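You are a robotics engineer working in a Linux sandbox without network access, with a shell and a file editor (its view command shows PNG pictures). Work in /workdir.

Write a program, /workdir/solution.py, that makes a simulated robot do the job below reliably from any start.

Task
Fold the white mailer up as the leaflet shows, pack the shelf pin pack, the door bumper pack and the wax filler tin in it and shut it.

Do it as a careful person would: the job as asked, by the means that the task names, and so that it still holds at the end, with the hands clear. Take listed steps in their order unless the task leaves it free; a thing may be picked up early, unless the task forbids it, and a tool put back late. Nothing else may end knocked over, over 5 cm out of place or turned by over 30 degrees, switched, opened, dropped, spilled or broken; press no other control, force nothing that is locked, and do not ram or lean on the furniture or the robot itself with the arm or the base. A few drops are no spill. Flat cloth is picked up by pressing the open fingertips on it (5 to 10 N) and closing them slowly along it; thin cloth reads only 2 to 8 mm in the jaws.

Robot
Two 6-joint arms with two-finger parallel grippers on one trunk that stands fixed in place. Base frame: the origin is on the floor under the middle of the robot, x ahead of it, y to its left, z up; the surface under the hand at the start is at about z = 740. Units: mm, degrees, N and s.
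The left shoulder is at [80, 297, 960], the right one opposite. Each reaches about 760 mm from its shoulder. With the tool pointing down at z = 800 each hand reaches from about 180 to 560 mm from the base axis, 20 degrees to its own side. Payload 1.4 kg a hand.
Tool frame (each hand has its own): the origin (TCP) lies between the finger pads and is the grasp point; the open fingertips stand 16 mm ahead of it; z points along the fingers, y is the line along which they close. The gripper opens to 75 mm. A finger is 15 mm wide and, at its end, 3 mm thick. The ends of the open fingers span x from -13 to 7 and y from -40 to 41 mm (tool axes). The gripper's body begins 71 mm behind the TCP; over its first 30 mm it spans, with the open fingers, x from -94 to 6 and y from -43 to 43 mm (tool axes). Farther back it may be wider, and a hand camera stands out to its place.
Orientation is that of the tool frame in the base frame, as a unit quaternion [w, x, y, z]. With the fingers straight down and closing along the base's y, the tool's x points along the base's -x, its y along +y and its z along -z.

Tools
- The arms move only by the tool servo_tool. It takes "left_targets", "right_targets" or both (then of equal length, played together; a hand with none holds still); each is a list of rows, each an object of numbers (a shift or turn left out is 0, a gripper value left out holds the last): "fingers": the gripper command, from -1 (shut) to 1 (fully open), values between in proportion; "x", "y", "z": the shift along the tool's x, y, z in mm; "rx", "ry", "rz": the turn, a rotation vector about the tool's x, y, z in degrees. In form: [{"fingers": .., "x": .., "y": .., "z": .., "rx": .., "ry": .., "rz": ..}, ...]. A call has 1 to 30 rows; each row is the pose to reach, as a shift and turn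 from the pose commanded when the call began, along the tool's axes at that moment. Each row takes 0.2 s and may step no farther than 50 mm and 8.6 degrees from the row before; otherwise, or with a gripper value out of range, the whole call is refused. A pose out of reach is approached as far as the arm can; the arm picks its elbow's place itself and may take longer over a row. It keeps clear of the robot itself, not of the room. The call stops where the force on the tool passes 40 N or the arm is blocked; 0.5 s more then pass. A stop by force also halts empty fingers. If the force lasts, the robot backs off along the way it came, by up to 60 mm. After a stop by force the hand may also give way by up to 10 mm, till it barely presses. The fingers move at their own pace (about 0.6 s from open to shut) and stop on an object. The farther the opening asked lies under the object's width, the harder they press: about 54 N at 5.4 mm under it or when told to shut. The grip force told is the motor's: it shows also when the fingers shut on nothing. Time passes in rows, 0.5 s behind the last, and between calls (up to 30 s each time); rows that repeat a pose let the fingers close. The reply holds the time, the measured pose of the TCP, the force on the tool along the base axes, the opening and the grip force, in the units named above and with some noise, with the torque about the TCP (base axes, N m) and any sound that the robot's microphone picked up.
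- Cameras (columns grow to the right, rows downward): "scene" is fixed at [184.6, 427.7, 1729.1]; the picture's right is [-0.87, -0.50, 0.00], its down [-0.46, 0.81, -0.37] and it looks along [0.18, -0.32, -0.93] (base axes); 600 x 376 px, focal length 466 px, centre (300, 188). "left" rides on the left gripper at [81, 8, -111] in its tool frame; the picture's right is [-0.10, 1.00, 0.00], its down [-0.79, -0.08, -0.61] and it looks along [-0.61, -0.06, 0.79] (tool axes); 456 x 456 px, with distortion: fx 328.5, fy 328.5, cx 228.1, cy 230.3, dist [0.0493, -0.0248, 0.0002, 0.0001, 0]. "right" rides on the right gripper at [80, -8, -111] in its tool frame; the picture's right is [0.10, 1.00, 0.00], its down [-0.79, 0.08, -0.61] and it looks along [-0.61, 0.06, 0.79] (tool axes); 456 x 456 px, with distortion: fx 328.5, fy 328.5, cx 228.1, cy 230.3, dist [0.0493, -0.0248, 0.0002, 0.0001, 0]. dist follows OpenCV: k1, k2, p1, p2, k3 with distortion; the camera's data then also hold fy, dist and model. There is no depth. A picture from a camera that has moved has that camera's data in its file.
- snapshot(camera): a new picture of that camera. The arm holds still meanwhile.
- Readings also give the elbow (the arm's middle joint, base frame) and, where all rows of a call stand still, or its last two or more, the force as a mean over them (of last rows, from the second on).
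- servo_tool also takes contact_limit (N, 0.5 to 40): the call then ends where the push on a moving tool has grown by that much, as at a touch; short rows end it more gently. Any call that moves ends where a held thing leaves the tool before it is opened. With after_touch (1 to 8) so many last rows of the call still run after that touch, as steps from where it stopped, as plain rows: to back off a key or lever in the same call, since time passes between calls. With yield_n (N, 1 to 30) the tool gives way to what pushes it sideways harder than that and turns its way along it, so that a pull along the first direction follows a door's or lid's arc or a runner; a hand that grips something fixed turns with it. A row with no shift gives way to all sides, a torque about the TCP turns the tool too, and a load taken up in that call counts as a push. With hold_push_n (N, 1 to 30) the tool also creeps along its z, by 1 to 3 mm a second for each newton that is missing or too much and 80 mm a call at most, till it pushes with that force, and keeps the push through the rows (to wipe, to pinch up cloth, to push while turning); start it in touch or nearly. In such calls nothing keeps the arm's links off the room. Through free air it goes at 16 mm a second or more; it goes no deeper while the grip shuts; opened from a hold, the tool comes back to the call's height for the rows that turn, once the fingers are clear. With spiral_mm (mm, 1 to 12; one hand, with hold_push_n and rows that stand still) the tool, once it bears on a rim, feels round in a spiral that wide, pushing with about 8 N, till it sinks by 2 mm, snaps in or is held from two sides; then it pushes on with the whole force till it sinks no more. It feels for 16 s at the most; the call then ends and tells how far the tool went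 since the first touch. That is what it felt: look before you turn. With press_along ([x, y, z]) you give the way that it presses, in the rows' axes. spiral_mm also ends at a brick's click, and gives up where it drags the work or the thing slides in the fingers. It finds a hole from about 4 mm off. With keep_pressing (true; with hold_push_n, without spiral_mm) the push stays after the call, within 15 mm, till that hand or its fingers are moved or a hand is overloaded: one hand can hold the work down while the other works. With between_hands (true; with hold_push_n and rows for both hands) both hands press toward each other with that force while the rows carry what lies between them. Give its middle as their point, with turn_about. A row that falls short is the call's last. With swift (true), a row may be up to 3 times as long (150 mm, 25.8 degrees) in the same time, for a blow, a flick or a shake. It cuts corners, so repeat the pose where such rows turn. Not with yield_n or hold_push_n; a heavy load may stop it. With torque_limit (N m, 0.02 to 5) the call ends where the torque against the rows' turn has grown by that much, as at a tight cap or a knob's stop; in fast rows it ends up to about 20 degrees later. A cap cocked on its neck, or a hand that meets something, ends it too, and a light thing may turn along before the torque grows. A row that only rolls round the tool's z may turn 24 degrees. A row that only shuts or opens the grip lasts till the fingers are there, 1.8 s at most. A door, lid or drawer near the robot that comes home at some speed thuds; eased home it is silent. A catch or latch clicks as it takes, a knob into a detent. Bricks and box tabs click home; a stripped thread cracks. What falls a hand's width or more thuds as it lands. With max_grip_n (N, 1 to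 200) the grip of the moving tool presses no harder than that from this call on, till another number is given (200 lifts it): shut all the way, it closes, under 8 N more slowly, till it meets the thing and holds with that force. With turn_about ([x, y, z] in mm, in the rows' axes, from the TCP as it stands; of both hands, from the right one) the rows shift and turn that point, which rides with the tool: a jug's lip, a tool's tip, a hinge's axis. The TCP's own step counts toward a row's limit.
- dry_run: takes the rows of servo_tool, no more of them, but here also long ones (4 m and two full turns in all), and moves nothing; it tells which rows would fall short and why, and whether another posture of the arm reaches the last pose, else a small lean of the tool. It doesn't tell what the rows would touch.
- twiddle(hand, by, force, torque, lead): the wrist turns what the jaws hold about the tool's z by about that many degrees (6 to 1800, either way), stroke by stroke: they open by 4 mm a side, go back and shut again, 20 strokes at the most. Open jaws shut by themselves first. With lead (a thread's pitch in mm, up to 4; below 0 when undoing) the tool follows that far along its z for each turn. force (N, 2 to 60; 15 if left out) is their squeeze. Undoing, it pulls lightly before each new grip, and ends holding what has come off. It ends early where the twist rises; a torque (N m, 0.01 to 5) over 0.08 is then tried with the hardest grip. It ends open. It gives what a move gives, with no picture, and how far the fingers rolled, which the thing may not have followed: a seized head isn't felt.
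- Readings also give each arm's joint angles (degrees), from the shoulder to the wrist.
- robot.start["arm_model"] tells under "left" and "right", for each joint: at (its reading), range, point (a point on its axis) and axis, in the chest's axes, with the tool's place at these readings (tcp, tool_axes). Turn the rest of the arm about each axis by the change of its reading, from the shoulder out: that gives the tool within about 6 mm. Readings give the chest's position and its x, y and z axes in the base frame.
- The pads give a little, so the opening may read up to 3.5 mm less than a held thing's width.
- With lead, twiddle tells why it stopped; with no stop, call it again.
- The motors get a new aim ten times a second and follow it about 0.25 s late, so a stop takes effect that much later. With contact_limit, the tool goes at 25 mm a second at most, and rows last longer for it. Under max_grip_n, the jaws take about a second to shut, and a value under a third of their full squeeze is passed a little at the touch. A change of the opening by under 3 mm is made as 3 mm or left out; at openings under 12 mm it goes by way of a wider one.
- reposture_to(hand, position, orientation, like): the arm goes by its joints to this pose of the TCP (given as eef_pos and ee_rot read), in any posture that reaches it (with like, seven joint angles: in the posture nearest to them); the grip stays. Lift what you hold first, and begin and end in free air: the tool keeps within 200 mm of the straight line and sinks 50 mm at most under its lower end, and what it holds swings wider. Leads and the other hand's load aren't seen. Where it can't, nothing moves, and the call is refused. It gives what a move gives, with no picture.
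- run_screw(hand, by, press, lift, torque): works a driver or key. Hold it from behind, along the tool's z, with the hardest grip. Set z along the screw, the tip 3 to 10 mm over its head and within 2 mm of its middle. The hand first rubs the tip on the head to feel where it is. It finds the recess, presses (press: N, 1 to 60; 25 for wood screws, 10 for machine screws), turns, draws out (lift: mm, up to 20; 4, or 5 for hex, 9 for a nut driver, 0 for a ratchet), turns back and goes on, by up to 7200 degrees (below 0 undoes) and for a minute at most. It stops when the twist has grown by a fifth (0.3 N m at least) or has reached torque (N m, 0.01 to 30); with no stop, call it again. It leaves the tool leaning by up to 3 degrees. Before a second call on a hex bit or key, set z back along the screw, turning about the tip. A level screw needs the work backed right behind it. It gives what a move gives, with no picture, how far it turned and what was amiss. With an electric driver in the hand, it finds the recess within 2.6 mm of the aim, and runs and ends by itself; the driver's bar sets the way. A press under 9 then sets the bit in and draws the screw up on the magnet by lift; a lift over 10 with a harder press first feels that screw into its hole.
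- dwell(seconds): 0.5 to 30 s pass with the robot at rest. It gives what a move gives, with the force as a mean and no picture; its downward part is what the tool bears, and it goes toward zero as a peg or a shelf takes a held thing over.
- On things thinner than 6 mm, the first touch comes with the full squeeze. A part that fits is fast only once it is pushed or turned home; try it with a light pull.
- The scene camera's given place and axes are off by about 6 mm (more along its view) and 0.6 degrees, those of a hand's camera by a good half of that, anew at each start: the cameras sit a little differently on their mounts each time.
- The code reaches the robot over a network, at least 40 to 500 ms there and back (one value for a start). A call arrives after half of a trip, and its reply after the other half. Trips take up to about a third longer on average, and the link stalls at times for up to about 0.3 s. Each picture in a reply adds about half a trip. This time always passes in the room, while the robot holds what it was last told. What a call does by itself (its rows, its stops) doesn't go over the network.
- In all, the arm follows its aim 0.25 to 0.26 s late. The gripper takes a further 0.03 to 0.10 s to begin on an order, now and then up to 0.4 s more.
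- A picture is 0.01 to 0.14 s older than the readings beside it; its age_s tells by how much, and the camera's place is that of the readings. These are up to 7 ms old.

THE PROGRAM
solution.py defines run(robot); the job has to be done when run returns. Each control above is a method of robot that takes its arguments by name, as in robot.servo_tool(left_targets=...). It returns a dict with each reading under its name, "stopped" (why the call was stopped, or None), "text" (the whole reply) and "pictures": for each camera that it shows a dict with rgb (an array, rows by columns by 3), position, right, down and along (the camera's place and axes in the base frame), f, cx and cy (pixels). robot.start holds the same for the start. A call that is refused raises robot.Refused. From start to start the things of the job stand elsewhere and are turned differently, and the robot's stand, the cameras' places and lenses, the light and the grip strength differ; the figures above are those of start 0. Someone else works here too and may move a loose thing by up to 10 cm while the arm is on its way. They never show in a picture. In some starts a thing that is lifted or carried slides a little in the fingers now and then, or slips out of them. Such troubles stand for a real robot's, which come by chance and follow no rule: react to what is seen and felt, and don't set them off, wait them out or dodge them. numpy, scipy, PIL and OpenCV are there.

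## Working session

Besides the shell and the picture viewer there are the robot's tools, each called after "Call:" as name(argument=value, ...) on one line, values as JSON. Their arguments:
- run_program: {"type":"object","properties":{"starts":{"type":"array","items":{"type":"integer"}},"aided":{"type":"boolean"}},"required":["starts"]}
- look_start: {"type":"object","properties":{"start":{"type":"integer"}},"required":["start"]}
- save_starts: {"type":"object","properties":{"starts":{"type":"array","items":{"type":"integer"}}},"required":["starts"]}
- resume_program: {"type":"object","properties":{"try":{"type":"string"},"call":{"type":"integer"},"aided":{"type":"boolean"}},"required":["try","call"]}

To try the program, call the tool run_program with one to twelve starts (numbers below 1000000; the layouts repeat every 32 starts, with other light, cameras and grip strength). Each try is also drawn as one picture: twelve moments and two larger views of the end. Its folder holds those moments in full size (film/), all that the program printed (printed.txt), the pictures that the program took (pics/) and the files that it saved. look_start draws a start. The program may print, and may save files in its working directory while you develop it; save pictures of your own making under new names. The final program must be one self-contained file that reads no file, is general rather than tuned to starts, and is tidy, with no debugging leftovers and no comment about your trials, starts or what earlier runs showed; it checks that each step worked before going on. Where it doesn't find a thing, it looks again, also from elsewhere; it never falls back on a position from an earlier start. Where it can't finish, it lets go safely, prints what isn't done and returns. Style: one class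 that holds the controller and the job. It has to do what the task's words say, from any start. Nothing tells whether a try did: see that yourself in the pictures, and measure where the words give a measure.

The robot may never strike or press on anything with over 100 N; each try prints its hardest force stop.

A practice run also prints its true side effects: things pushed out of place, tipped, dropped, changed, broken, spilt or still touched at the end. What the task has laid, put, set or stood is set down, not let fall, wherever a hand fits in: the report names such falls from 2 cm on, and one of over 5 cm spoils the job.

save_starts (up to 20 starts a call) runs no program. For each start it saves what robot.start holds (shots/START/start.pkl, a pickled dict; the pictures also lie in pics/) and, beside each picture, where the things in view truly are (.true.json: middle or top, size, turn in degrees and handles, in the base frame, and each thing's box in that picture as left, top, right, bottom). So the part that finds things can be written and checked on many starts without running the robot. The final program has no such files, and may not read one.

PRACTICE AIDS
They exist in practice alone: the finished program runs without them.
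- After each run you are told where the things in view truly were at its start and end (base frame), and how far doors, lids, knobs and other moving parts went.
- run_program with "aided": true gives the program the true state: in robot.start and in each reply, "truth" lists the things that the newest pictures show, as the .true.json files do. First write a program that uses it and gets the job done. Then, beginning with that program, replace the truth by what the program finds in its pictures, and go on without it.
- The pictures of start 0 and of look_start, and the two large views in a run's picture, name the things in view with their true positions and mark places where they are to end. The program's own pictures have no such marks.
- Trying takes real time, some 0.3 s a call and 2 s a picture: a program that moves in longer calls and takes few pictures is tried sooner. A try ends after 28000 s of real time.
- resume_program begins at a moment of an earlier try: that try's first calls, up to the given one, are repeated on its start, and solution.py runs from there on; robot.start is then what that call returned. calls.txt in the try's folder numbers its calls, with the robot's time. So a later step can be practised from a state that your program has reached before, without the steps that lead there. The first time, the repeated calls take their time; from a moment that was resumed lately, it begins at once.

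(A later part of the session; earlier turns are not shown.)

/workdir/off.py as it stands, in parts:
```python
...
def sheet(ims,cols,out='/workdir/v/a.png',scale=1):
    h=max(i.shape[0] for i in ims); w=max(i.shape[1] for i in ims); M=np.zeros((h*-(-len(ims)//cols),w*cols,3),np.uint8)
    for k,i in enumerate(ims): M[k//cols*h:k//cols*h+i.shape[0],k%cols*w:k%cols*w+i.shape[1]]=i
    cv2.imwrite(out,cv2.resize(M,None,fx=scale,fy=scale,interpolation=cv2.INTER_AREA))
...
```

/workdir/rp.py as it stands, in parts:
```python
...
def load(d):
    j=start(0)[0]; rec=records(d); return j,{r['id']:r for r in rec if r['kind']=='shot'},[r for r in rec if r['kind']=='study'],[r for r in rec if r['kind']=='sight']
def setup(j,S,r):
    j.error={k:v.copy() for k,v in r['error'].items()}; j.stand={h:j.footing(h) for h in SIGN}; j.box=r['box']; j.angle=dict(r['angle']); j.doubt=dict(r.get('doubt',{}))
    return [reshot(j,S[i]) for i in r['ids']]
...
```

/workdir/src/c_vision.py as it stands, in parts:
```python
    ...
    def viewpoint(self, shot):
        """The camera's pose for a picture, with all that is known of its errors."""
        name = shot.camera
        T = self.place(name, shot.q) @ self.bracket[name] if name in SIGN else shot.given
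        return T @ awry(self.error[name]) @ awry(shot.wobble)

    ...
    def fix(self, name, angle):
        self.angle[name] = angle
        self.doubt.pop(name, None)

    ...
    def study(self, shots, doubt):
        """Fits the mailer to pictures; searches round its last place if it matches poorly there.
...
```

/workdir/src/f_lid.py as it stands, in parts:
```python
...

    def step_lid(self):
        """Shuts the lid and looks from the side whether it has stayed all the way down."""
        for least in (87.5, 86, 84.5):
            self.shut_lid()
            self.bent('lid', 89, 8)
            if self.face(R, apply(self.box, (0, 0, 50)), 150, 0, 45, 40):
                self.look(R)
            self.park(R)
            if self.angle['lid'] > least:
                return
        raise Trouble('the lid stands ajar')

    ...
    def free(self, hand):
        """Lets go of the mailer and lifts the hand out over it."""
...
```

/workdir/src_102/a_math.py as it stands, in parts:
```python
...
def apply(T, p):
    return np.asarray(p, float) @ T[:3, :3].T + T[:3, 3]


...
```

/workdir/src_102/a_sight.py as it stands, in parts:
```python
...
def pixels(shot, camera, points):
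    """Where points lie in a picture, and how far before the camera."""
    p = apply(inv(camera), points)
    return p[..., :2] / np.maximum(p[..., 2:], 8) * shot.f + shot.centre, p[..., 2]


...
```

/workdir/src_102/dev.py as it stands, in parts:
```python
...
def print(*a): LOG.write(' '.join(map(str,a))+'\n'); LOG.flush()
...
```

```bash
cd /workdir && cat src/a_sight.py && cat rp.py && cat sidepic.py
```

```text
NAMES = list(PANELS)
WOBBLE = np.array([0.7, 0.7, 0.7, 0.12, 0.12, 0.12])       # how far a camera may be off in any one picture


def lineage(name):
    """A panel and all that it hangs on."""
    return [name] + lineage(PANELS[name][0]) if name else []


def unfolded(name):
    """A panel's frame in the flat blank."""
    return unfolded(PANELS[name][0]) @ PANELS[name][1] if name else np.eye(4)


def build_blank():
    """A map of the flat blank that holds each panel's number, and points along the panels' rims:
    the number, the place, the outward direction and whether the card is cut there."""
    chart, rims = np.full((900, 1000), -1, np.int32), []
    outlines = [(k, apply(unfolded(name), np.c_[o, np.zeros(len(o))])) for k, (name, (_, _, o)) in enumerate(PANELS.items())]
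    slots = [(0, np.array([(x + a, y + b, 1.5) for a, b in ((-2.1, -12.2), (-2.1, 12.2), (2.1, 12.2), (2.1, -12.2))]))
             for x in (-85.9, 85.9) for y in (-32.2, 32.2)]
    for i, (k, outline) in enumerate(outlines + slots):
        cv2.fillPoly(chart, [(outline[:, :2] * 2 + (500, 270)).round().astype(np.int32)], k if i < len(outlines) else -1)
        sense = np.sign(cv2.contourArea(outline[:, :2].astype(np.float32), True)) * (1 if i < len(outlines) else -1)
        for a, b in zip(outline, np.roll(outline, -1, 0)):
            n = int(norm(b - a) / 5)
            rims += [(k, a + (b - a) * (j + 0.5) / n, sense * np.cross(b - a, (0, 0, 1)) / norm(b - a)) for j in range(n)]
    owner, place, outward = map(np.array, zip(*rims))
    return chart, SimpleNamespace(owner=owner, place=place, outward=outward, cut=charted(chart, place + outward) < 0)


def charted(chart, p):
    column, row = np.clip(p[..., 0] * 2 + 500.5, 0, 999), np.clip(p[..., 1] * 2 + 270.5, 0, 899)
    return chart[row.astype(int), column.astype(int)]


CHART, RIMS = build_blank()
UNFOLD = np.array([inv(unfolded(name)) for name in NAMES])
CARRIES = {name: np.array([name in lineage(other) for other in NAMES]) for name in NAMES}


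def unit(v):
    return v / np.maximum(norm(v), 1e-9)[..., None]


def dot(a, b):
    return (a * b).sum(-1)


def cuboid(xs, ys, zs):
    return list(product(xs, ys, zs))


def arm_parts(F, gap):
    """Corners of convex parts that cover the arm with link frames F, the fingers and their body last."""
    fingers = [cuboid((-3, 8), (s * (gap / 2 - 1), s * (gap / 2 + 4)), [17])
               + cuboid((-45, 8), (s * (gap / 2 - 1), s * (gap / 2 + 30)), [-71]) for s in (1, -1)]
    parts = [(1, cuboid((-45, 45), (-45, 45), (-60, 300))), (2, cuboid((-40, 275), (-36, 36), (0, 92))),
             (3, cuboid((-40, 85), (-38, 38), (-108, 30))), (6, cuboid((-82, -6), (-38, 38), (-200, -100))),
             (6, cuboid((0, 106), (-30, 30), (-135, -92))), (6, cuboid((-94, 9), (-55, 55), (-101, -62)))]
    return [apply(F[k], corners) for k, corners in parts + [(6, finger) for finger in fingers]]


def pixels(shot, camera, points):
    """Where points lie in a picture, and how far before the camera."""
    p = apply(inv(camera), points)
    return p[..., :2] / np.maximum(p[..., 2:], 8) * shot.f + shot.centre, p[..., 2]


def pierce(frames, eye, points):
    """For each panel and point: how far before the point the line of sight meets that panel."""
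    back = np.linalg.inv(frames)
    origin = back[:, None, :3, :3] @ eye + back[:, None, :3, 3] - (0, 0, 1.5)
    ray = (points - eye) @ back[:, :3, :3].transpose(0, 2, 1)
    t = -origin[..., 2] / np.where(abs(ray[..., 2]) < 1e-6, 1e-6, ray[..., 2])
    met = (charted(CHART, origin + t[..., None] * ray) == np.arange(len(frames))[:, None]) & (t > 0)
    return np.where(met, (1 - t) * norm(points - eye), -np.inf)


def visible_edges(frames, shot, camera):
    """Points of the mailer at which a picture should step from bright to dark: their panels, their
    places, and the pixels that each moves toward the dark side per mm in space."""
    eye, n = camera[:3, 3], len(RIMS.owner)
    owner, cut, side = np.tile(RIMS.owner, 2), np.tile(RIMS.cut, 2), np.repeat([1.0, -1.0], n)
    turned = frames[owner, :3, :3]
    place = dot(turned, np.tile(RIMS.place, (2, 1))[:, None]) + frames[owner, :3, 3]
    outward, face = dot(turned, np.tile(RIMS.outward, (2, 1))[:, None]), turned[:, :, 2] * side[:, None]
    place += 1.5 * face * cut[:, None]
    uv, depth = pixels(shot, camera, place)
    across = unit(np.cross(place - eye, np.cross(face, outward)))
    dark = cut * (dot(eye - place, outward) > 0) * 3 * abs(dot(across, face)) * shot.f / np.maximum(depth, 1)
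    facing = dot(unit(eye - place), face) > np.where(cut, 0, np.where(owner, 0.22, 1))     # creases show less well
    band = dark > np.where(facing, 1.5, 0.6)            # the dark cut face shows; a narrow one only before other card
    across *= np.sign(dot(across, np.where(band[:, None], -face, outward)))[:, None]
    place += 1.5 * across * ~cut[:, None]
    keep = (band | facing) & (depth > 30) & (uv > 0).all(1) & (uv < shot.size).all(1)
    owner, place, across, band, dark, depth, cut = (a[keep] for a in (owner, place, across, band, dark, depth, cut))
    hits = pierce(frames, eye, place + across * np.where(cut, 0.8, 2)[:, None])
    hits[owner, np.arange(len(owner))] = -np.inf
    nearest = hits.max(0)
    keep = np.where(band, (nearest < 3) & ((dark > 1.5) | (nearest > -1e6)), nearest < -1e6)
    slope = across * (shot.f / depth / norm(across @ camera[:3, :2]))[:, None]
    return owner[keep], place[keep], slope[keep]


def steps_near(shot, uv, way, reach):
    """The four best steps from bright to dark along a line through each point: how many pixels
    off they lie, and how clear they are, from 0 to 1."""
    run = np.arange(-reach - 2, reach + 3)
    spots = (uv[:, None] + way[:, None] * run[:, None]).astype(np.float32)
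    aside = (way[:, None, ::-1] * (1.2, -1.2)).astype(np.float32)
    level = sum(cv2.remap(shot.light, spots + k * aside, None, cv2.INTER_LINEAR, borderMode=cv2.BORDER_REPLICATE)
                for k in (-1, 0, 1)) / 3
    fall = level[:, :-2] - level[:, 2:]
    before, here, after = fall[:, :-2], fall[:, 1:-1], fall[:, 2:]
    free = cv2.remap(shot.free, spots, None, cv2.INTER_NEAREST)[:, 2:-2]
    clear = np.clip((here - 0.04) / 0.2, 0, 1) * (here >= before) * (here > after) * free
    off = run[2:-2] + np.clip(0.5 * (before - after) / np.minimum(before - 2 * here + after, -1e-6), -0.5, 0.5)
    best = np.argsort(-clear * (1 + here / 10 - abs(off) / reach / 2), 1)[:, :4]
    return np.take_along_axis(off, best, 1), np.take_along_axis(clear, best, 1), free[:, reach] > 0


def outline_of(name, yaw):
    """A thing's outline about its middle."""
    width, length, _ = SIZES[name]
    if name == TIN:
        return width / 2 * np.c_[cos(np.arange(0, 360, 15)), sin(np.arange(0, 360, 15))]
    return np.array([(-1, -1), (1, -1), (1, 1), (-1, 1)]) * (width / 2, length / 2) @ rz(-yaw)[:2, :2]


def room_at(place, outlines):
    """How far a place on the table lies from the nearest of some outlines."""
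    return min(-cv2.pointPolygonTest(outline, (float(place[0]), float(place[1])), True) for outline in outlines)


class Trouble(Exception):
    """A step cannot be carried out or did not work."""


# replay recorded looks:  rp.py dir... [-dCALL,CALL draws]
from off import *
def short(n): return ''.join(w[0] for w in n.split()) if ' ' in n else n
def load(d):
    j=start(0)[0]; rec=records(d); return j,{r['id']:r for r in rec if r['kind']=='shot'},[r for r in rec if r['kind']=='study'],[r for r in rec if r['kind']=='sight']
def setup(j,S,r):
    j.error={k:v.copy() for k,v in r['error'].items()}; j.stand={h:j.footing(h) for h in SIGN}; j.box=r['box']; j.angle=dict(r['angle']); j.doubt=dict(r.get('doubt',{}))
    return [reshot(j,S[i]) for i in r['ids']]
def replay(j,S,r,verbose=True):
    shots=setup(j,S,r); o=''; bad=False
    try: j.study(shots,r['arg'])
    except Trouble: o='LOST'; bad=True
    e=unflat(j.box)-r['B'][:3]-r['bias']; e[2]=wrap(e[2])
    if abs(e).max()>3.2: o+=f' e{e}'; bad=True
    for k in r['doubt']:
        d=j.angle[k]-r['truth'].get(k,np.nan)
        if abs(d)>max(3,j.doubt[k]) or (r['doubt'][k]>4 and j.doubt[k]>4 and k in r['truth']): o+=f' {short(k)}={j.angle[k]:.0f}({d:+.0f}~{j.doubt[k]:.0f})'; bad=True
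    if bad and verbose: print(r['ids'][-1][0],r['who'],o)
    return shots,bad
if __name__=='__main__':
    dr=[int(c) for a in sys.argv if a[:2]=='-d' for c in a[2:].split(',')]; ims=[]
    for d in [a for a in sys.argv[1:] if a[0]!='-']:
        j,S,T,_=load(d); print('#',d)
        for r in T:
            if r['bias'] is None or (dr and r['ids'][-1][0] not in dr) or not r['doubt']: continue
            shots,bad=replay(j,S,r)
            if dr: ims+=[draw(j,s,1,f'{s.id}') for s in shots[::-1]]
    if ims: sheet(ims,4,scale=.8 if len(ims)>2 else 1)
# sidepic.py RUN : last right-camera picture of each start
import sys,glob,cv2,numpy as np
ims=[]
for d in sorted(glob.glob(f'/workdir/runs/{sys.argv[1]}_start*')):
    im=cv2.imread(sorted(glob.glob(d+'/pics/*_right.png'),key=lambda p:int(p.split('/')[-1].split('_')[0]))[-1])[:270].copy()
    n=open(d+'/calls.txt').read().split('\n')[-60:]; k=sum('dwell' in l for l in n[-45:])
    cv2.putText(im,d.split('start')[1]+f' dw{k}',(3,16),0,.6,(0,255,255),2); ims.append(im)
ims+=[0*ims[0]]*(-len(ims)%4)
cv2.imwrite('/workdir/v/a.png',np.vstack([np.hstack(ims[i:i+4]) for i in range(0,len(ims),4)]))
```

```bash
cd /workdir && cat src/c_vision.py
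```

```text
    # ---------------------------------------------------------------- seeing

    def develop(self, camera, picture):
        """Frees a picture of its distortion and marks where the arms hide the view."""
        f, centre = picture['f'], np.array([picture['cx'], picture['cy']])
        lens = np.array([[f, 0, centre[0]], [0, picture.get('fy', f), centre[1]], [0, 0, 1]])
        ideal = np.array([[f, 0, centre[0]], [0, f, centre[1]], [0, 0, 1]])
        size = np.array(picture['rgb'].shape[1::-1])
        maps = cv2.initUndistortRectifyMap(lens, np.array(picture.get('dist', [0] * 5), float), None, ideal, size, cv2.CV_32FC1)
        rgb = cv2.remap(np.asarray(picture['rgb'], np.float32), *maps, cv2.INTER_CUBIC, borderMode=cv2.BORDER_REPLICATE)
        rgb = np.maximum(cv2.GaussianBlur(rgb, (0, 0), 0.6), 0)
        shot = SimpleNamespace(camera=camera, f=f, centre=centre, size=size, rgb=rgb, given=self.given(picture),
                               light=np.log(rgb[..., 2] * 0.5 + rgb[..., 1] * 0.5 + 15), wobble=np.zeros(6))
        if camera in SIGN:
            shot.q = self.joints(camera, shot.given @ inv(self.bracket[camera]))
        free = np.zeros(rgb.shape[:2], np.uint8)
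        free[(maps[0] > 1) & (maps[1] > 1) & (maps[0] < size[0] - 2) & (maps[1] < size[1] - 2)] = 1
        for hand in SIGN:
            parts = arm_parts(self.limbs(hand, shot.q if hand == camera else self.joints(hand)), self.opening(hand))
            for corners in parts[-3:] if hand == camera else parts:
                uv, depth = pixels(shot, self.viewpoint(shot), corners)
                if depth.max() > 40:
                    cv2.fillConvexPoly(free, cv2.convexHull(uv.astype(np.int32)), 0)
        shot.free = cv2.erode(free, np.ones((7, 7)))
        return shot

    @staticmethod
    def given(picture):
        axes = np.c_[picture['right'], picture['down'], picture['along']]
        return pose(Rotation.from_matrix(axes).as_matrix(), picture['position'])

    def shoot(self, camera):
        return self.develop(camera, self.robot.snapshot(camera=camera)['pictures'][camera])

    def viewpoint(self, shot):
        """The camera's pose for a picture, with all that is known of its errors."""
        name = shot.camera
        T = self.place(name, shot.q) @ self.bracket[name] if name in SIGN else shot.given
        return T @ awry(self.error[name]) @ awry(shot.wobble)

    def frames(self):
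        """For each panel, the move from its place in the flat blank to where it is."""
        return np.array([self.panel(name) for name in NAMES]) @ UNFOLD

    def match(self, shots, doubt, reach):
        """Sets the mailer's edges against the pictures. Tells for each point its panel, how it moves
        with each unknown, the steps of brightness near it, and how near the camera is."""
        frames, found = self.frames(), []
        for i, shot in enumerate(shots):
            camera = self.viewpoint(shot)
            owner, place, slope = visible_edges(frames, shot, camera)
            if not len(owner):
                continue
            wrench, blocks = np.c_[slope, np.radians(np.cross(place, slope))], []
            for key, sigma in doubt.items():
                twists = np.zeros((len(sigma), 6))
                if key in ('box', shot.camera, i) or key in PANELS:
                    for k, change in enumerate(np.eye(len(sigma)) * 1e-3):
                        before = self.panel(key if key in PANELS else 'floor')
                        self.nudge(shots, key, change)
                        D = camera @ inv(self.viewpoint(shot)) @ self.panel(key if key in PANELS else 'floor') @ inv(before)
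                        self.nudge(shots, key, -change)
                        twists[k] = np.r_[D[:3, 3], turn_of(D)] * 1e3
                blocks.append(wrench @ twists.T * (CARRIES[key][owner, None] if key in PANELS else 1))
            off, clear, free = steps_near(shot, pixels(shot, camera, place)[0], unit(slope @ camera[:3, :2]), reach)
            found.append([a[free] for a in (owner, np.hstack(blocks), off, clear, norm(place - camera[:3, 3]))])
        if not found:
            raise Trouble('the mailer is out of sight')
        return [np.concatenate(parts) for parts in zip(*found)]

    def nudge(self, shots, key, change):
        if key == 'box':
            self.box = flat(*(unflat(self.box) + change))
        elif key in PANELS:
            self.angle[key] += change[0]
        elif key in self.error:
            self.error[key] += change
            self.stand.update({key: self.footing(key)} if key in SIGN else {})
        else:
            shots[key].wobble += change

    def fit(self, shots, doubt, search=True):
        """Adjusts the unknowns, each known so far to within its doubt, till the mailer's edges fall on
        those in the pictures. Tells the doubt that is left and the share of edges that were found."""
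        doubt = {key: np.atleast_1d(np.array(sigma, float)) for key, sigma in doubt.items()}
        ends = np.cumsum([len(sigma) for sigma in doubt.values()])
        where = {key: slice(end - len(sigma), end) for (key, sigma), end in zip(doubt.items(), ends)}
        sigma = np.hstack(list(doubt.values()))
        moved = np.hstack([shots[key].wobble if isinstance(key, int) else self.error.get(key, 0 * doubt[key]) for key in doubt])
        spread = sigma.copy()
        for key in ['box'] + [name for name in NAMES if doubt.get(name, 0) > 2.5] if search else []:
            part, size = where[key], doubt[key]
            if key == 'box':
                grid, starts, spread[part] = np.array(list(product(np.linspace(-2.6, 2.6, 19), repeat=3))) * size, [0], size / 7
            else:
                n = int(size[0] * 0.3 + 0.5)
                grid, starts, spread[part] = np.arange(-4, 4.1)[:, None], 8 * np.arange(-n, n + 1), 0.6
            best = (-np.inf, None)
            for start in starts:
                self.nudge(shots, key, start + 0 * size)
                owner, J, off, clear, _ = self.match(shots, doubt, 60 if key == 'box' else 30)
                self.nudge(shots, key, -start + 0 * size)
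                use = np.ones(len(J), bool) if key == 'box' else CARRIES[key][owner]
                J, off, clear = J[use], off[use], clear[use]
                width = np.sqrt(1 + J ** 2 @ spread ** 2)[:, None]
                table = (clear[..., None] * np.exp(-0.5 * ((np.arange(-64, 65) - off[..., None]) / width[..., None]) ** 2)).max(1)
                index = np.clip(J[:, part] @ grid.T + 64.5, 0, 128).astype(int)
                score = np.take_along_axis(table / np.sqrt(width), index, 1).sum(0) - 0.5 * (((start + grid) / size) ** 2).sum(1)
                best = max(best, (score.max(), start + grid[score.argmax()]), key=lambda choice: choice[0])
            self.nudge(shots, key, best[1])
            moved[part] += best[1]
        for loose in (1, 0.4, 0.1):
            owner, J, off, clear, distance = self.match(shots, doubt, 30 if loose == 1 else 12)
            change, rows = np.zeros(len(sigma)), np.arange(len(J))
            width = np.sqrt(J ** 2 @ spread ** 2) * loose * search + 1 + 2 * loose
            for share in (1, 1, 0.8, 0.6, 0.5):
                miss = off - (J @ change)[:, None]
                weights = clear / (1 + (miss / np.maximum(width * share, 1)[:, None]) ** 2) ** 2
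                pick = weights.argmax(1)
                weight = weights[rows, pick] / np.maximum(width * share / 2, 1)
                information = J.T @ (J * weight[:, None]) + np.diag(sigma ** -2)
                change = np.linalg.solve(information, J.T @ (weight * off[rows, pick]) - moved / sigma ** 2)
            moved += change
            for key, part in where.items():
                self.nudge(shots, key, change[part])
        left = np.sqrt(np.diag(np.linalg.inv(information)))
        met = ((abs(miss) < 2) & (clear > 0.1)).any(1)
        return SimpleNamespace(left={key: left[part] for key, part in where.items()}, owner=owner, met=met, distance=distance)

    def bent(self, name, angle, doubt=12):
        self.angle[name], self.doubt[name] = angle, doubt

    def fix(self, name, angle):
        self.angle[name] = angle
        self.doubt.pop(name, None)

    def look(self, *hands, doubt=5):
        """Measures the mailer's place and its flaps' angles with the scene camera and those of some hands."""
        return self.study([self.shoot(camera) for camera in ('scene', *hands)], doubt)

    def study(self, shots, doubt):
        """Fits the mailer to pictures; searches round its last place if it matches poorly there.
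        Tells the share of its edges that were found."""
        box, angle, fits = self.box, dict(self.angle), []
        wobbles = {i: WOBBLE if shot.camera in SIGN else WOBBLE * (2, 2, 4, 0.3, 0.3, 0.3) for i, shot in enumerate(shots)}
        for handicap in (0, 0.15):
            if handicap:
                self.scan(shots, unflat(box)[2] + 3 * np.arange(-doubt - 10, doubt + 11), 110 + 3 * doubt)
            found = self.fit(shots, {'box': (doubt, doubt, 0.4 * doubt), **wobbles, **self.doubt})
            fits.append((found.met.sum() / max(70, len(found.met)) - handicap, found, self.box, self.angle))
            self.box, self.angle = box, dict(angle)
            if fits[-1][0] > 0.6:
                break
            for shot in shots:
                shot.wobble[:] = 0
        share, found, *place = max(fits, key=lambda fit: fit[0])
        if share < 0.35:
            raise Trouble('the mailer is not to be seen')
        self.box, self.angle = place
        for name in self.doubt:
            afar = 0.25 if self.doubt[name] > 4 and 'ear' not in name else 0
            weight = CARRIES[name][found.owner] * np.where(found.distance < 400, 1, afar)
            if weight @ found.met > max(8, 0.65 * weight.sum()) and found.left[name][0] < 1.5:
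                self.doubt[name] = 2
            else:
                self.angle[name] = angle[name]
        return share

    def measure(self, hand, *names):
        """Looks till the angles of these flaps are known, also from other places."""
        self.look(hand)
        for name in names:
            for view in ((0, 0), (70, 20, 90), (-70, 20, -90), (0, 35)):
                middle = apply(self.panel(name), (*np.mean(PANELS[name][2], 0), 0))
                if self.doubt[name] > 4 and self.face(hand, middle, 130, *view):
                    self.look(hand)
            if self.doubt[name] > 4:
                raise Trouble(f'the {name} flap is not to be seen')

    def approach(self, hand, goal, gap, height=100, flap=None, doubt=5, **options):
        """Goes to the pose that `goal` tells and looks from there, above all at one flap; goes again
        if the mailer is found elsewhere."""
        if flap:
            self.doubt[flap] = max(self.doubt[flap], 8) if flap in self.doubt else 1
        for _ in range(3):
            T = goal()
            self.travel({hand: T}, {hand: gap}, height, **options)
            self.look(hand, doubt=doubt)
            if norm(apply(goal(), TIP) - apply(T, TIP)) < 10 and norm(turn_of(inv(T) @ goal())) < 10:
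                return
        raise Trouble('the mailer does not stay in its place')

    def scan(self, shots, yaws, span=900):
        """Looks for the mailer's outline within a span of its last place, in pictures laid flat on the table."""
        x, y = np.meshgrid(np.arange(0, 900, 4.0), np.arange(-400, 700, 4.0))
        field, best = np.zeros((2, *x.shape), np.float32), (-np.inf, None)
        for shot in shots:
            uv, depth = pixels(shot, self.viewpoint(shot), np.dstack([x, y, 0 * x + TABLE + 2]))
            uv = uv.astype(np.float32)
            light = cv2.GaussianBlur(cv2.remap(shot.light, uv, None, cv2.INTER_LINEAR), (0, 0), 0.7)
            fall = -np.array(np.gradient(light))[::-1]
            free = cv2.erode(cv2.remap(shot.free, uv, None, cv2.INTER_NEAREST), np.ones((3, 3))) * (depth > 30)
            field += fall / np.hypot(np.hypot(*fall), 0.06) * free
        field = [cv2.GaussianBlur(part, (0, 0), 1) for part in field]
        camera, place = self.viewpoint(shots[0]), unflat(self.box)[:2]
        whole = SimpleNamespace(f=shots[0].f, centre=np.array([2000, 2000]), size=np.array([4000, 4000]))
        for yaw in yaws:
            self.box = flat(*place, yaw)
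            _, points, slope = visible_edges(self.frames(), whole, camera)
            sight = points - camera[:3, 3]
            cells = ((points + sight * ((TABLE + 2 - points[:, 2]) / sight[:, 2])[:, None])[:, :2] - place) / 4 + 90.5
            stencil = np.zeros((181, 181, 2), np.float32)
            np.add.at(stencil, tuple(np.clip(cells, 0, 180).astype(int).T[::-1]), unit(slope[:, :2]))
            score = sum(cv2.filter2D(field[k], -1, stencil[..., k], borderType=cv2.BORDER_CONSTANT) for k in (0, 1))
            score *= np.hypot(x - place[0], y - place[1]) < span
            best = max(best, (score.max(), (x.flat[score.argmax()], y.flat[score.argmax()], yaw)), key=lambda choice: choice[0])
        self.box = flat(*best[1])

    def face(self, hand, target, distance, roll=0, lean=0, toward=0):
        """Takes a hand to where, that far from a point, its camera has it in free view; tells whether it got there.
        It rolls and leans as told, counted from the way to the shoulder, and leans on as the reach calls for."""
        home = heading(np.array([60, 300 * SIGN[hand]]) - target[:2])
        top = max(apply(self.panel(name), (max(outline)[0], 0, 0))[2] for name, (_, _, outline) in PANELS.items()) - TABLE
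        for more in sorted(range(-24, 61, 6), key=abs):
            T = shift(*target) @ rz(home) @ ry(more) @ tool(roll, lean, toward) @ shift(distance * 0.3 - 36, 0, -distance)
            q, room = self.reach(hand, T)
            if (room > 10 and clearance({**self.q, hand: q}) > 20 and headroom(T) > 50 and T[2, 3] > TABLE + 0.6 * distance
                    and T[0, 3] > 190 and not self.touches(hand, np.linspace(self.q[hand], q, 6)[2:], 20)):
                with suppress(Trouble):
                    self.travel({hand: T}, height=min(top + 65, 110))
                    return True
                break
        return False

    def survey(self, hand):
        """Pictures of the flat blank from many postures."""
        spots = apply(self.box, cuboid((-110, 110), (-62, 62, 140), [3]))
        spots = sorted(spots, key=lambda p: norm(p[:2] - (60, 300 * SIGN[hand])))
        views = ((270, 0), (130, 80), (190, 20, 28, 90), (110, 0, 36), (190, -20, 28, -90), (130, -80), (90, -20),
                 (220, 50), (220, -50), (160, 0, 14, 90), (160, 0, 14, -90))
        shots = (self.shoot(hand) for i, view in enumerate(views) if any(self.face(hand, spots[k], *view) for k in (i % 3, 0)))
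        return list(islice(shots, 7))

    def register(self, shot):
        """Shifts a picture's viewpoint till it agrees with the blank; tells whether it shows enough of it."""
        box, camera = self.box, self.viewpoint(shot)
        for start in sorted(product((0, 35, -35), repeat=2), key=norm):
            self.box, shot.wobble = shift(*start) @ box, np.zeros(6)
            with suppress(Trouble):
                self.fit([shot], {'box': (12, 12, 4), 0: (3, 3, 6, 1.5, 1.5, 1.5)})
                found = self.fit([shot], {'box': (3, 3, 1), 0: (6, 6, 9, 3, 3, 3)}, search=False)
                if found.met.sum() > max(40, 0.75 * len(found.met)):
                    D = inv(camera) @ box @ inv(self.box) @ self.viewpoint(shot)
                    self.box, shot.wobble = box, np.r_[D[:3, 3], turn_of(D)]
                    return True
        self.box = box
        return False

    def adjust(self, shots):
        """Finds the errors of the arms and cameras from pictures of the flat blank, leaving out
        pictures that don't agree with the rest; tells whether enough of them do."""
        shots = [shot for shot in shots if self.register(shot)]
        arm = (2.5, 2.5, 2.5, 0.35, 0.35, 0.35, 0.7, 0.6, 0.6, 2.5, 2, 3, 4, 4, 4, 0.3, 0.3, 0.01)
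        while min(sum(shot.camera == hand for shot in shots) for hand in SIGN) >= 4:
            self.fit(shots, {'box': (30, 30, 5), 'scene': (5, 5, 9, 0.5, 0.5, 0.5), L: arm, R: arm,
                             **dict.fromkeys(range(len(shots)), WOBBLE)}, search=False)
            odd = [norm(shot.wobble / WOBBLE) for shot in shots]
            if max(odd) < 6:
                return True
            del shots[np.argmax(odd)]
        return False

    def calibrate(self):
        """Finds the blank and learns from pictures of it how the arms and cameras truly stand; tells the pictures."""
        first = self.develop('scene', self.robot.start['pictures']['scene'])
        self.park(L, R)
        for _ in range(3):
            shots = [self.shoot('scene')]
            self.scan([first, *shots], range(-180, 180, 4))
            self.study(shots, 5)
            before = self.box
            for hand in SIGN:
                shots += self.survey(hand)
                self.park(hand)
            first = self.shoot('scene')
            self.study([first], 5)
            shots[0].wobble[:] = 0
            if norm(unflat(self.box) - unflat(before)) < 2 and self.adjust(shots):
                return shots
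        raise Trouble('the pictures of the blank do not agree')

    def lay_flat(self, shot, x, y, height=0):
        """The logarithms of a picture's colours on a grid over the table, and where nothing hides the view."""
        camera, points = self.viewpoint(shot), np.dstack([x, y, 0 * x + TABLE + height])
        uv, depth = pixels(shot, camera, points)
        free = cv2.remap(shot.free, uv.astype(np.float32), None, cv2.INTER_NEAREST) * (depth > 30)
        free *= pierce(self.frames(), camera[:3, 3], points.reshape(-1, 3)).max(0).reshape(x.shape) < 0
        return np.log(cv2.remap(shot.rgb, uv.astype(np.float32), None, cv2.INTER_LINEAR) + 8), free

    def table_edge(self, shots):
        """How far ahead the table begins: the farthest long edge that runs across before the robot."""
        x, y = np.meshgrid(np.arange(150, 410, 2.0), np.arange(-560, 500, 4.0))
        steps, seen = 0, 30
        for level, free in (self.lay_flat(shot, x, y) for shot in shots):
            free = cv2.erode(free, np.ones((3, 9)))[:, 3:-3]
            steps += (np.clip(norm(level[:, 6:] - level[:, :-6]) / 0.2 - 0.4, 0, 1) * free).sum(0)
            seen += free.sum(0)
        share = steps / seen
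        return x[0, 3:-3][share >= min(0.68, share.max())].max() - 4

    def table_side(self, shots):
        """How far to the right the table is seen to be free of the dark strips that lie there."""
        x, y = np.meshgrid(self.near + np.arange(100, 300, 4.0), np.arange(-90, -240, -3.0))
        dark, seen = 0, 0
        for level, free in (self.lay_flat(shot, x, y) for shot in shots):
            if free.sum() > 300:
                dark += ((level.max(2) < np.percentile(level.max(2)[free > 0], 70) - 0.4) * free).sum(1)
                seen += free.sum(1)
        return y[np.logical_or(dark > 0.45 * seen, seen < 20)].max(initial=y.min())

    def tint(self, name, shot, middle, cells, size):
        """The picture laid flat at the height of a thing's top: its hues, how much of that thing's colour
        they hold, and where nothing hides the view."""
        steps = (np.arange(2 * cells + 1) - cells) * size
        level, free = self.lay_flat(shot, *np.meshgrid(middle[0] + steps, middle[1] + steps), SIZES[name][2])
        hue = level[..., ::2] - level[..., 1:2]
        hue = (hue - (np.median(hue[free > 0], 0) if free.any() else 0)) @ rz(HUES[name][0])[:2, :2]
        return hue, (np.maximum(hue[..., 0] - 1.5 * abs(hue[..., 1]), 0) * free).astype(np.float32), free.astype(np.float32)

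    def spot(self, name, shot, middle, span):
        """Looks for a thing within a span of a place. Tells how well the best find matches, and its (x, y, yaw)."""
        height = SIZES[name][2]
        eye, best = self.viewpoint(shot)[:3, 3], (0, None)
        blobs = cv2.GaussianBlur(np.minimum(self.tint(name, shot, middle, span // 4, 4.0)[1], 0.45), (0, 0), 3.5)
        blobs[:, middle[0] + 4 * (np.arange(len(blobs)) - span // 4) < self.near + 10] = 0
        peaks = np.argwhere((blobs == cv2.dilate(blobs, np.ones((11, 11)))) & (blobs > 0.06))
        for peak in sorted(peaks, key=lambda peak: -blobs[tuple(peak)])[:6]:
            near = middle + (peak[::-1] - span // 4) * 4.0
            hue, tint, free = self.tint(name, shot, near, 75, 1.0)
            core = np.s_[55:96, 55:96]
            strength, (_, leeway, least) = np.percentile(tint[core], 88), HUES[name]
            likeness = np.clip((leeway - abs(heading((hue * tint[..., None] ** 2)[core].sum((0, 1))))) / 5, 0, strength > least)
            patches = cv2.findContours(np.uint8(tint > least / 2), cv2.RETR_EXTERNAL, cv2.CHAIN_APPROX_SIMPLE)[0]
            tint, filled = np.minimum(tint / max(least, 0.7 * strength), 1), np.zeros_like(tint)
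            for patch in patches:                       # print and glare belong to the thing
                cv2.fillConvexPoly(filled, cv2.convexHull(patch), 1)
            tint = np.maximum(tint, cv2.erode(filled, np.ones((5, 5))))
            foot = (eye[:2] - near) * height / (eye[2] - TABLE)
            for yaw in ([0] if name == TIN else range(0, 180, 2)) if likeness else []:
                top = outline_of(name, yaw)
                outline = 0.875 * top if name == TIN else np.r_[top, top * (1 - height / (eye[2] - TABLE)) + foot]
                inside = np.zeros((131, 131), np.float32)
                cv2.fillConvexPoly(inside, cv2.convexHull(((outline + 65) * 16).astype(np.int32)), 1, shift=4)
                stencil = (3 * inside - 2 * cv2.dilate(inside, np.ones((7, 7)))) / inside.sum()
                score = cv2.filter2D((tint - 0.25) * free, -1, stencil, borderType=cv2.BORDER_CONSTANT)[50:101, 50:101]
                row, column = np.unravel_index(score.argmax(), score.shape)
                best = max(best, (score.max() * likeness, (near[0] + column - 25, near[1] + row - 25, yaw)),
                           key=lambda choice: choice[0])
        return best

    def sight(self, name, shots, middle=(480, -40), span=360):
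        """Notes the place of a thing if the pictures show it; tells how well they do, or 0."""
        score, place = max((self.spot(name, shot, np.array(middle), span) for shot in shots), key=lambda find: find[0])
        if score <= (0.38 if span > 100 else 0.25):
            return 0
        self.things[name] = place
        return score

    def find(self, *names):
        """Looks all over the table for things, also from other places."""
        known = [self.things[name][:2] for name in names if name in self.things]
        for target in (None, *known, (400, -130), (600, -130), (450, -250), (300, -80), (450, 50), (680, -40)):
            if target is None or self.face(R, np.array([*target, TABLE]), 220):
                shots = [self.shoot('scene'), self.shoot(R)]
                names = [name for name in names if not self.sight(name, shots)]
                if not names:
                    return
        raise Trouble(f'the {names[0]} is not to be seen')
```

```bash
cd /workdir && cat > t88.py <<'EOF'
from rp import *
import glob
ims=[]
def hole(j,s):
    uv,depth=pixels(s,j.viewpoint(s),apply(j.box,np.array([(82,-48,70.)])))
    scale=s.f/depth[0]
    size=(int(44*scale),)*2; c=tuple(map(float,uv[0]))
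    patch=cv2.getRectSubPix(s.rgb.mean(2),size,c); free=cv2.getRectSubPix(s.free,size,c)>0
    if not free.any(): return 0,uv[0],patch,0
    dark=np.uint8((patch<0.3*np.percentile(patch[free],80))&free)
    return 2*cv2.distanceTransform(np.pad(dark,1),cv2.DIST_L2,5).max()/scale,uv[0],patch,free.mean()
for d in sorted(p.split('/')[1] for a in sys.argv[1:] for p in glob.glob(f'runs/{a}*/rec.pkl')):
  j,S,T,_=load(d)
  for r in T:
    if r['who']!='step_lid' or len(r['ids'])<2 or r['ids'][1][1]!='right': continue
    shots=setup(j,S,r); j.fix('lid',91)
    try: j.study(shots,r['arg'])
    except Trouble: pass
    h,uv,p,fr=hole(j,shots[1]); t=shots[1].r['truth']['lid']
    im=np.uint8(np.clip(shots[1].rgb[...,::-1],0,255)).copy(); cv2.circle(im,tuple(int(v) for v in uv),25,(0,255,0),1)
    im=cv2.resize(im[:300],(304,200)); cv2.putText(im,f'{t:.0f}: {h:.1f} f{fr:.1f} {d[:3]}{d[9:]}',(2,195),0,.5,(0,0,255),2); ims.append((t,im))
ims=[i for _,i in sorted(ims,key=lambda x:x[0])]
print(len(ims)); sheet(ims[:20],5)
EOF
python3 t88.py 089 090 091 092 093 103 104; ls -d runs/08[6-9]* runs/09* runs/10[34]* | wc -l
```

```text
25
30
```

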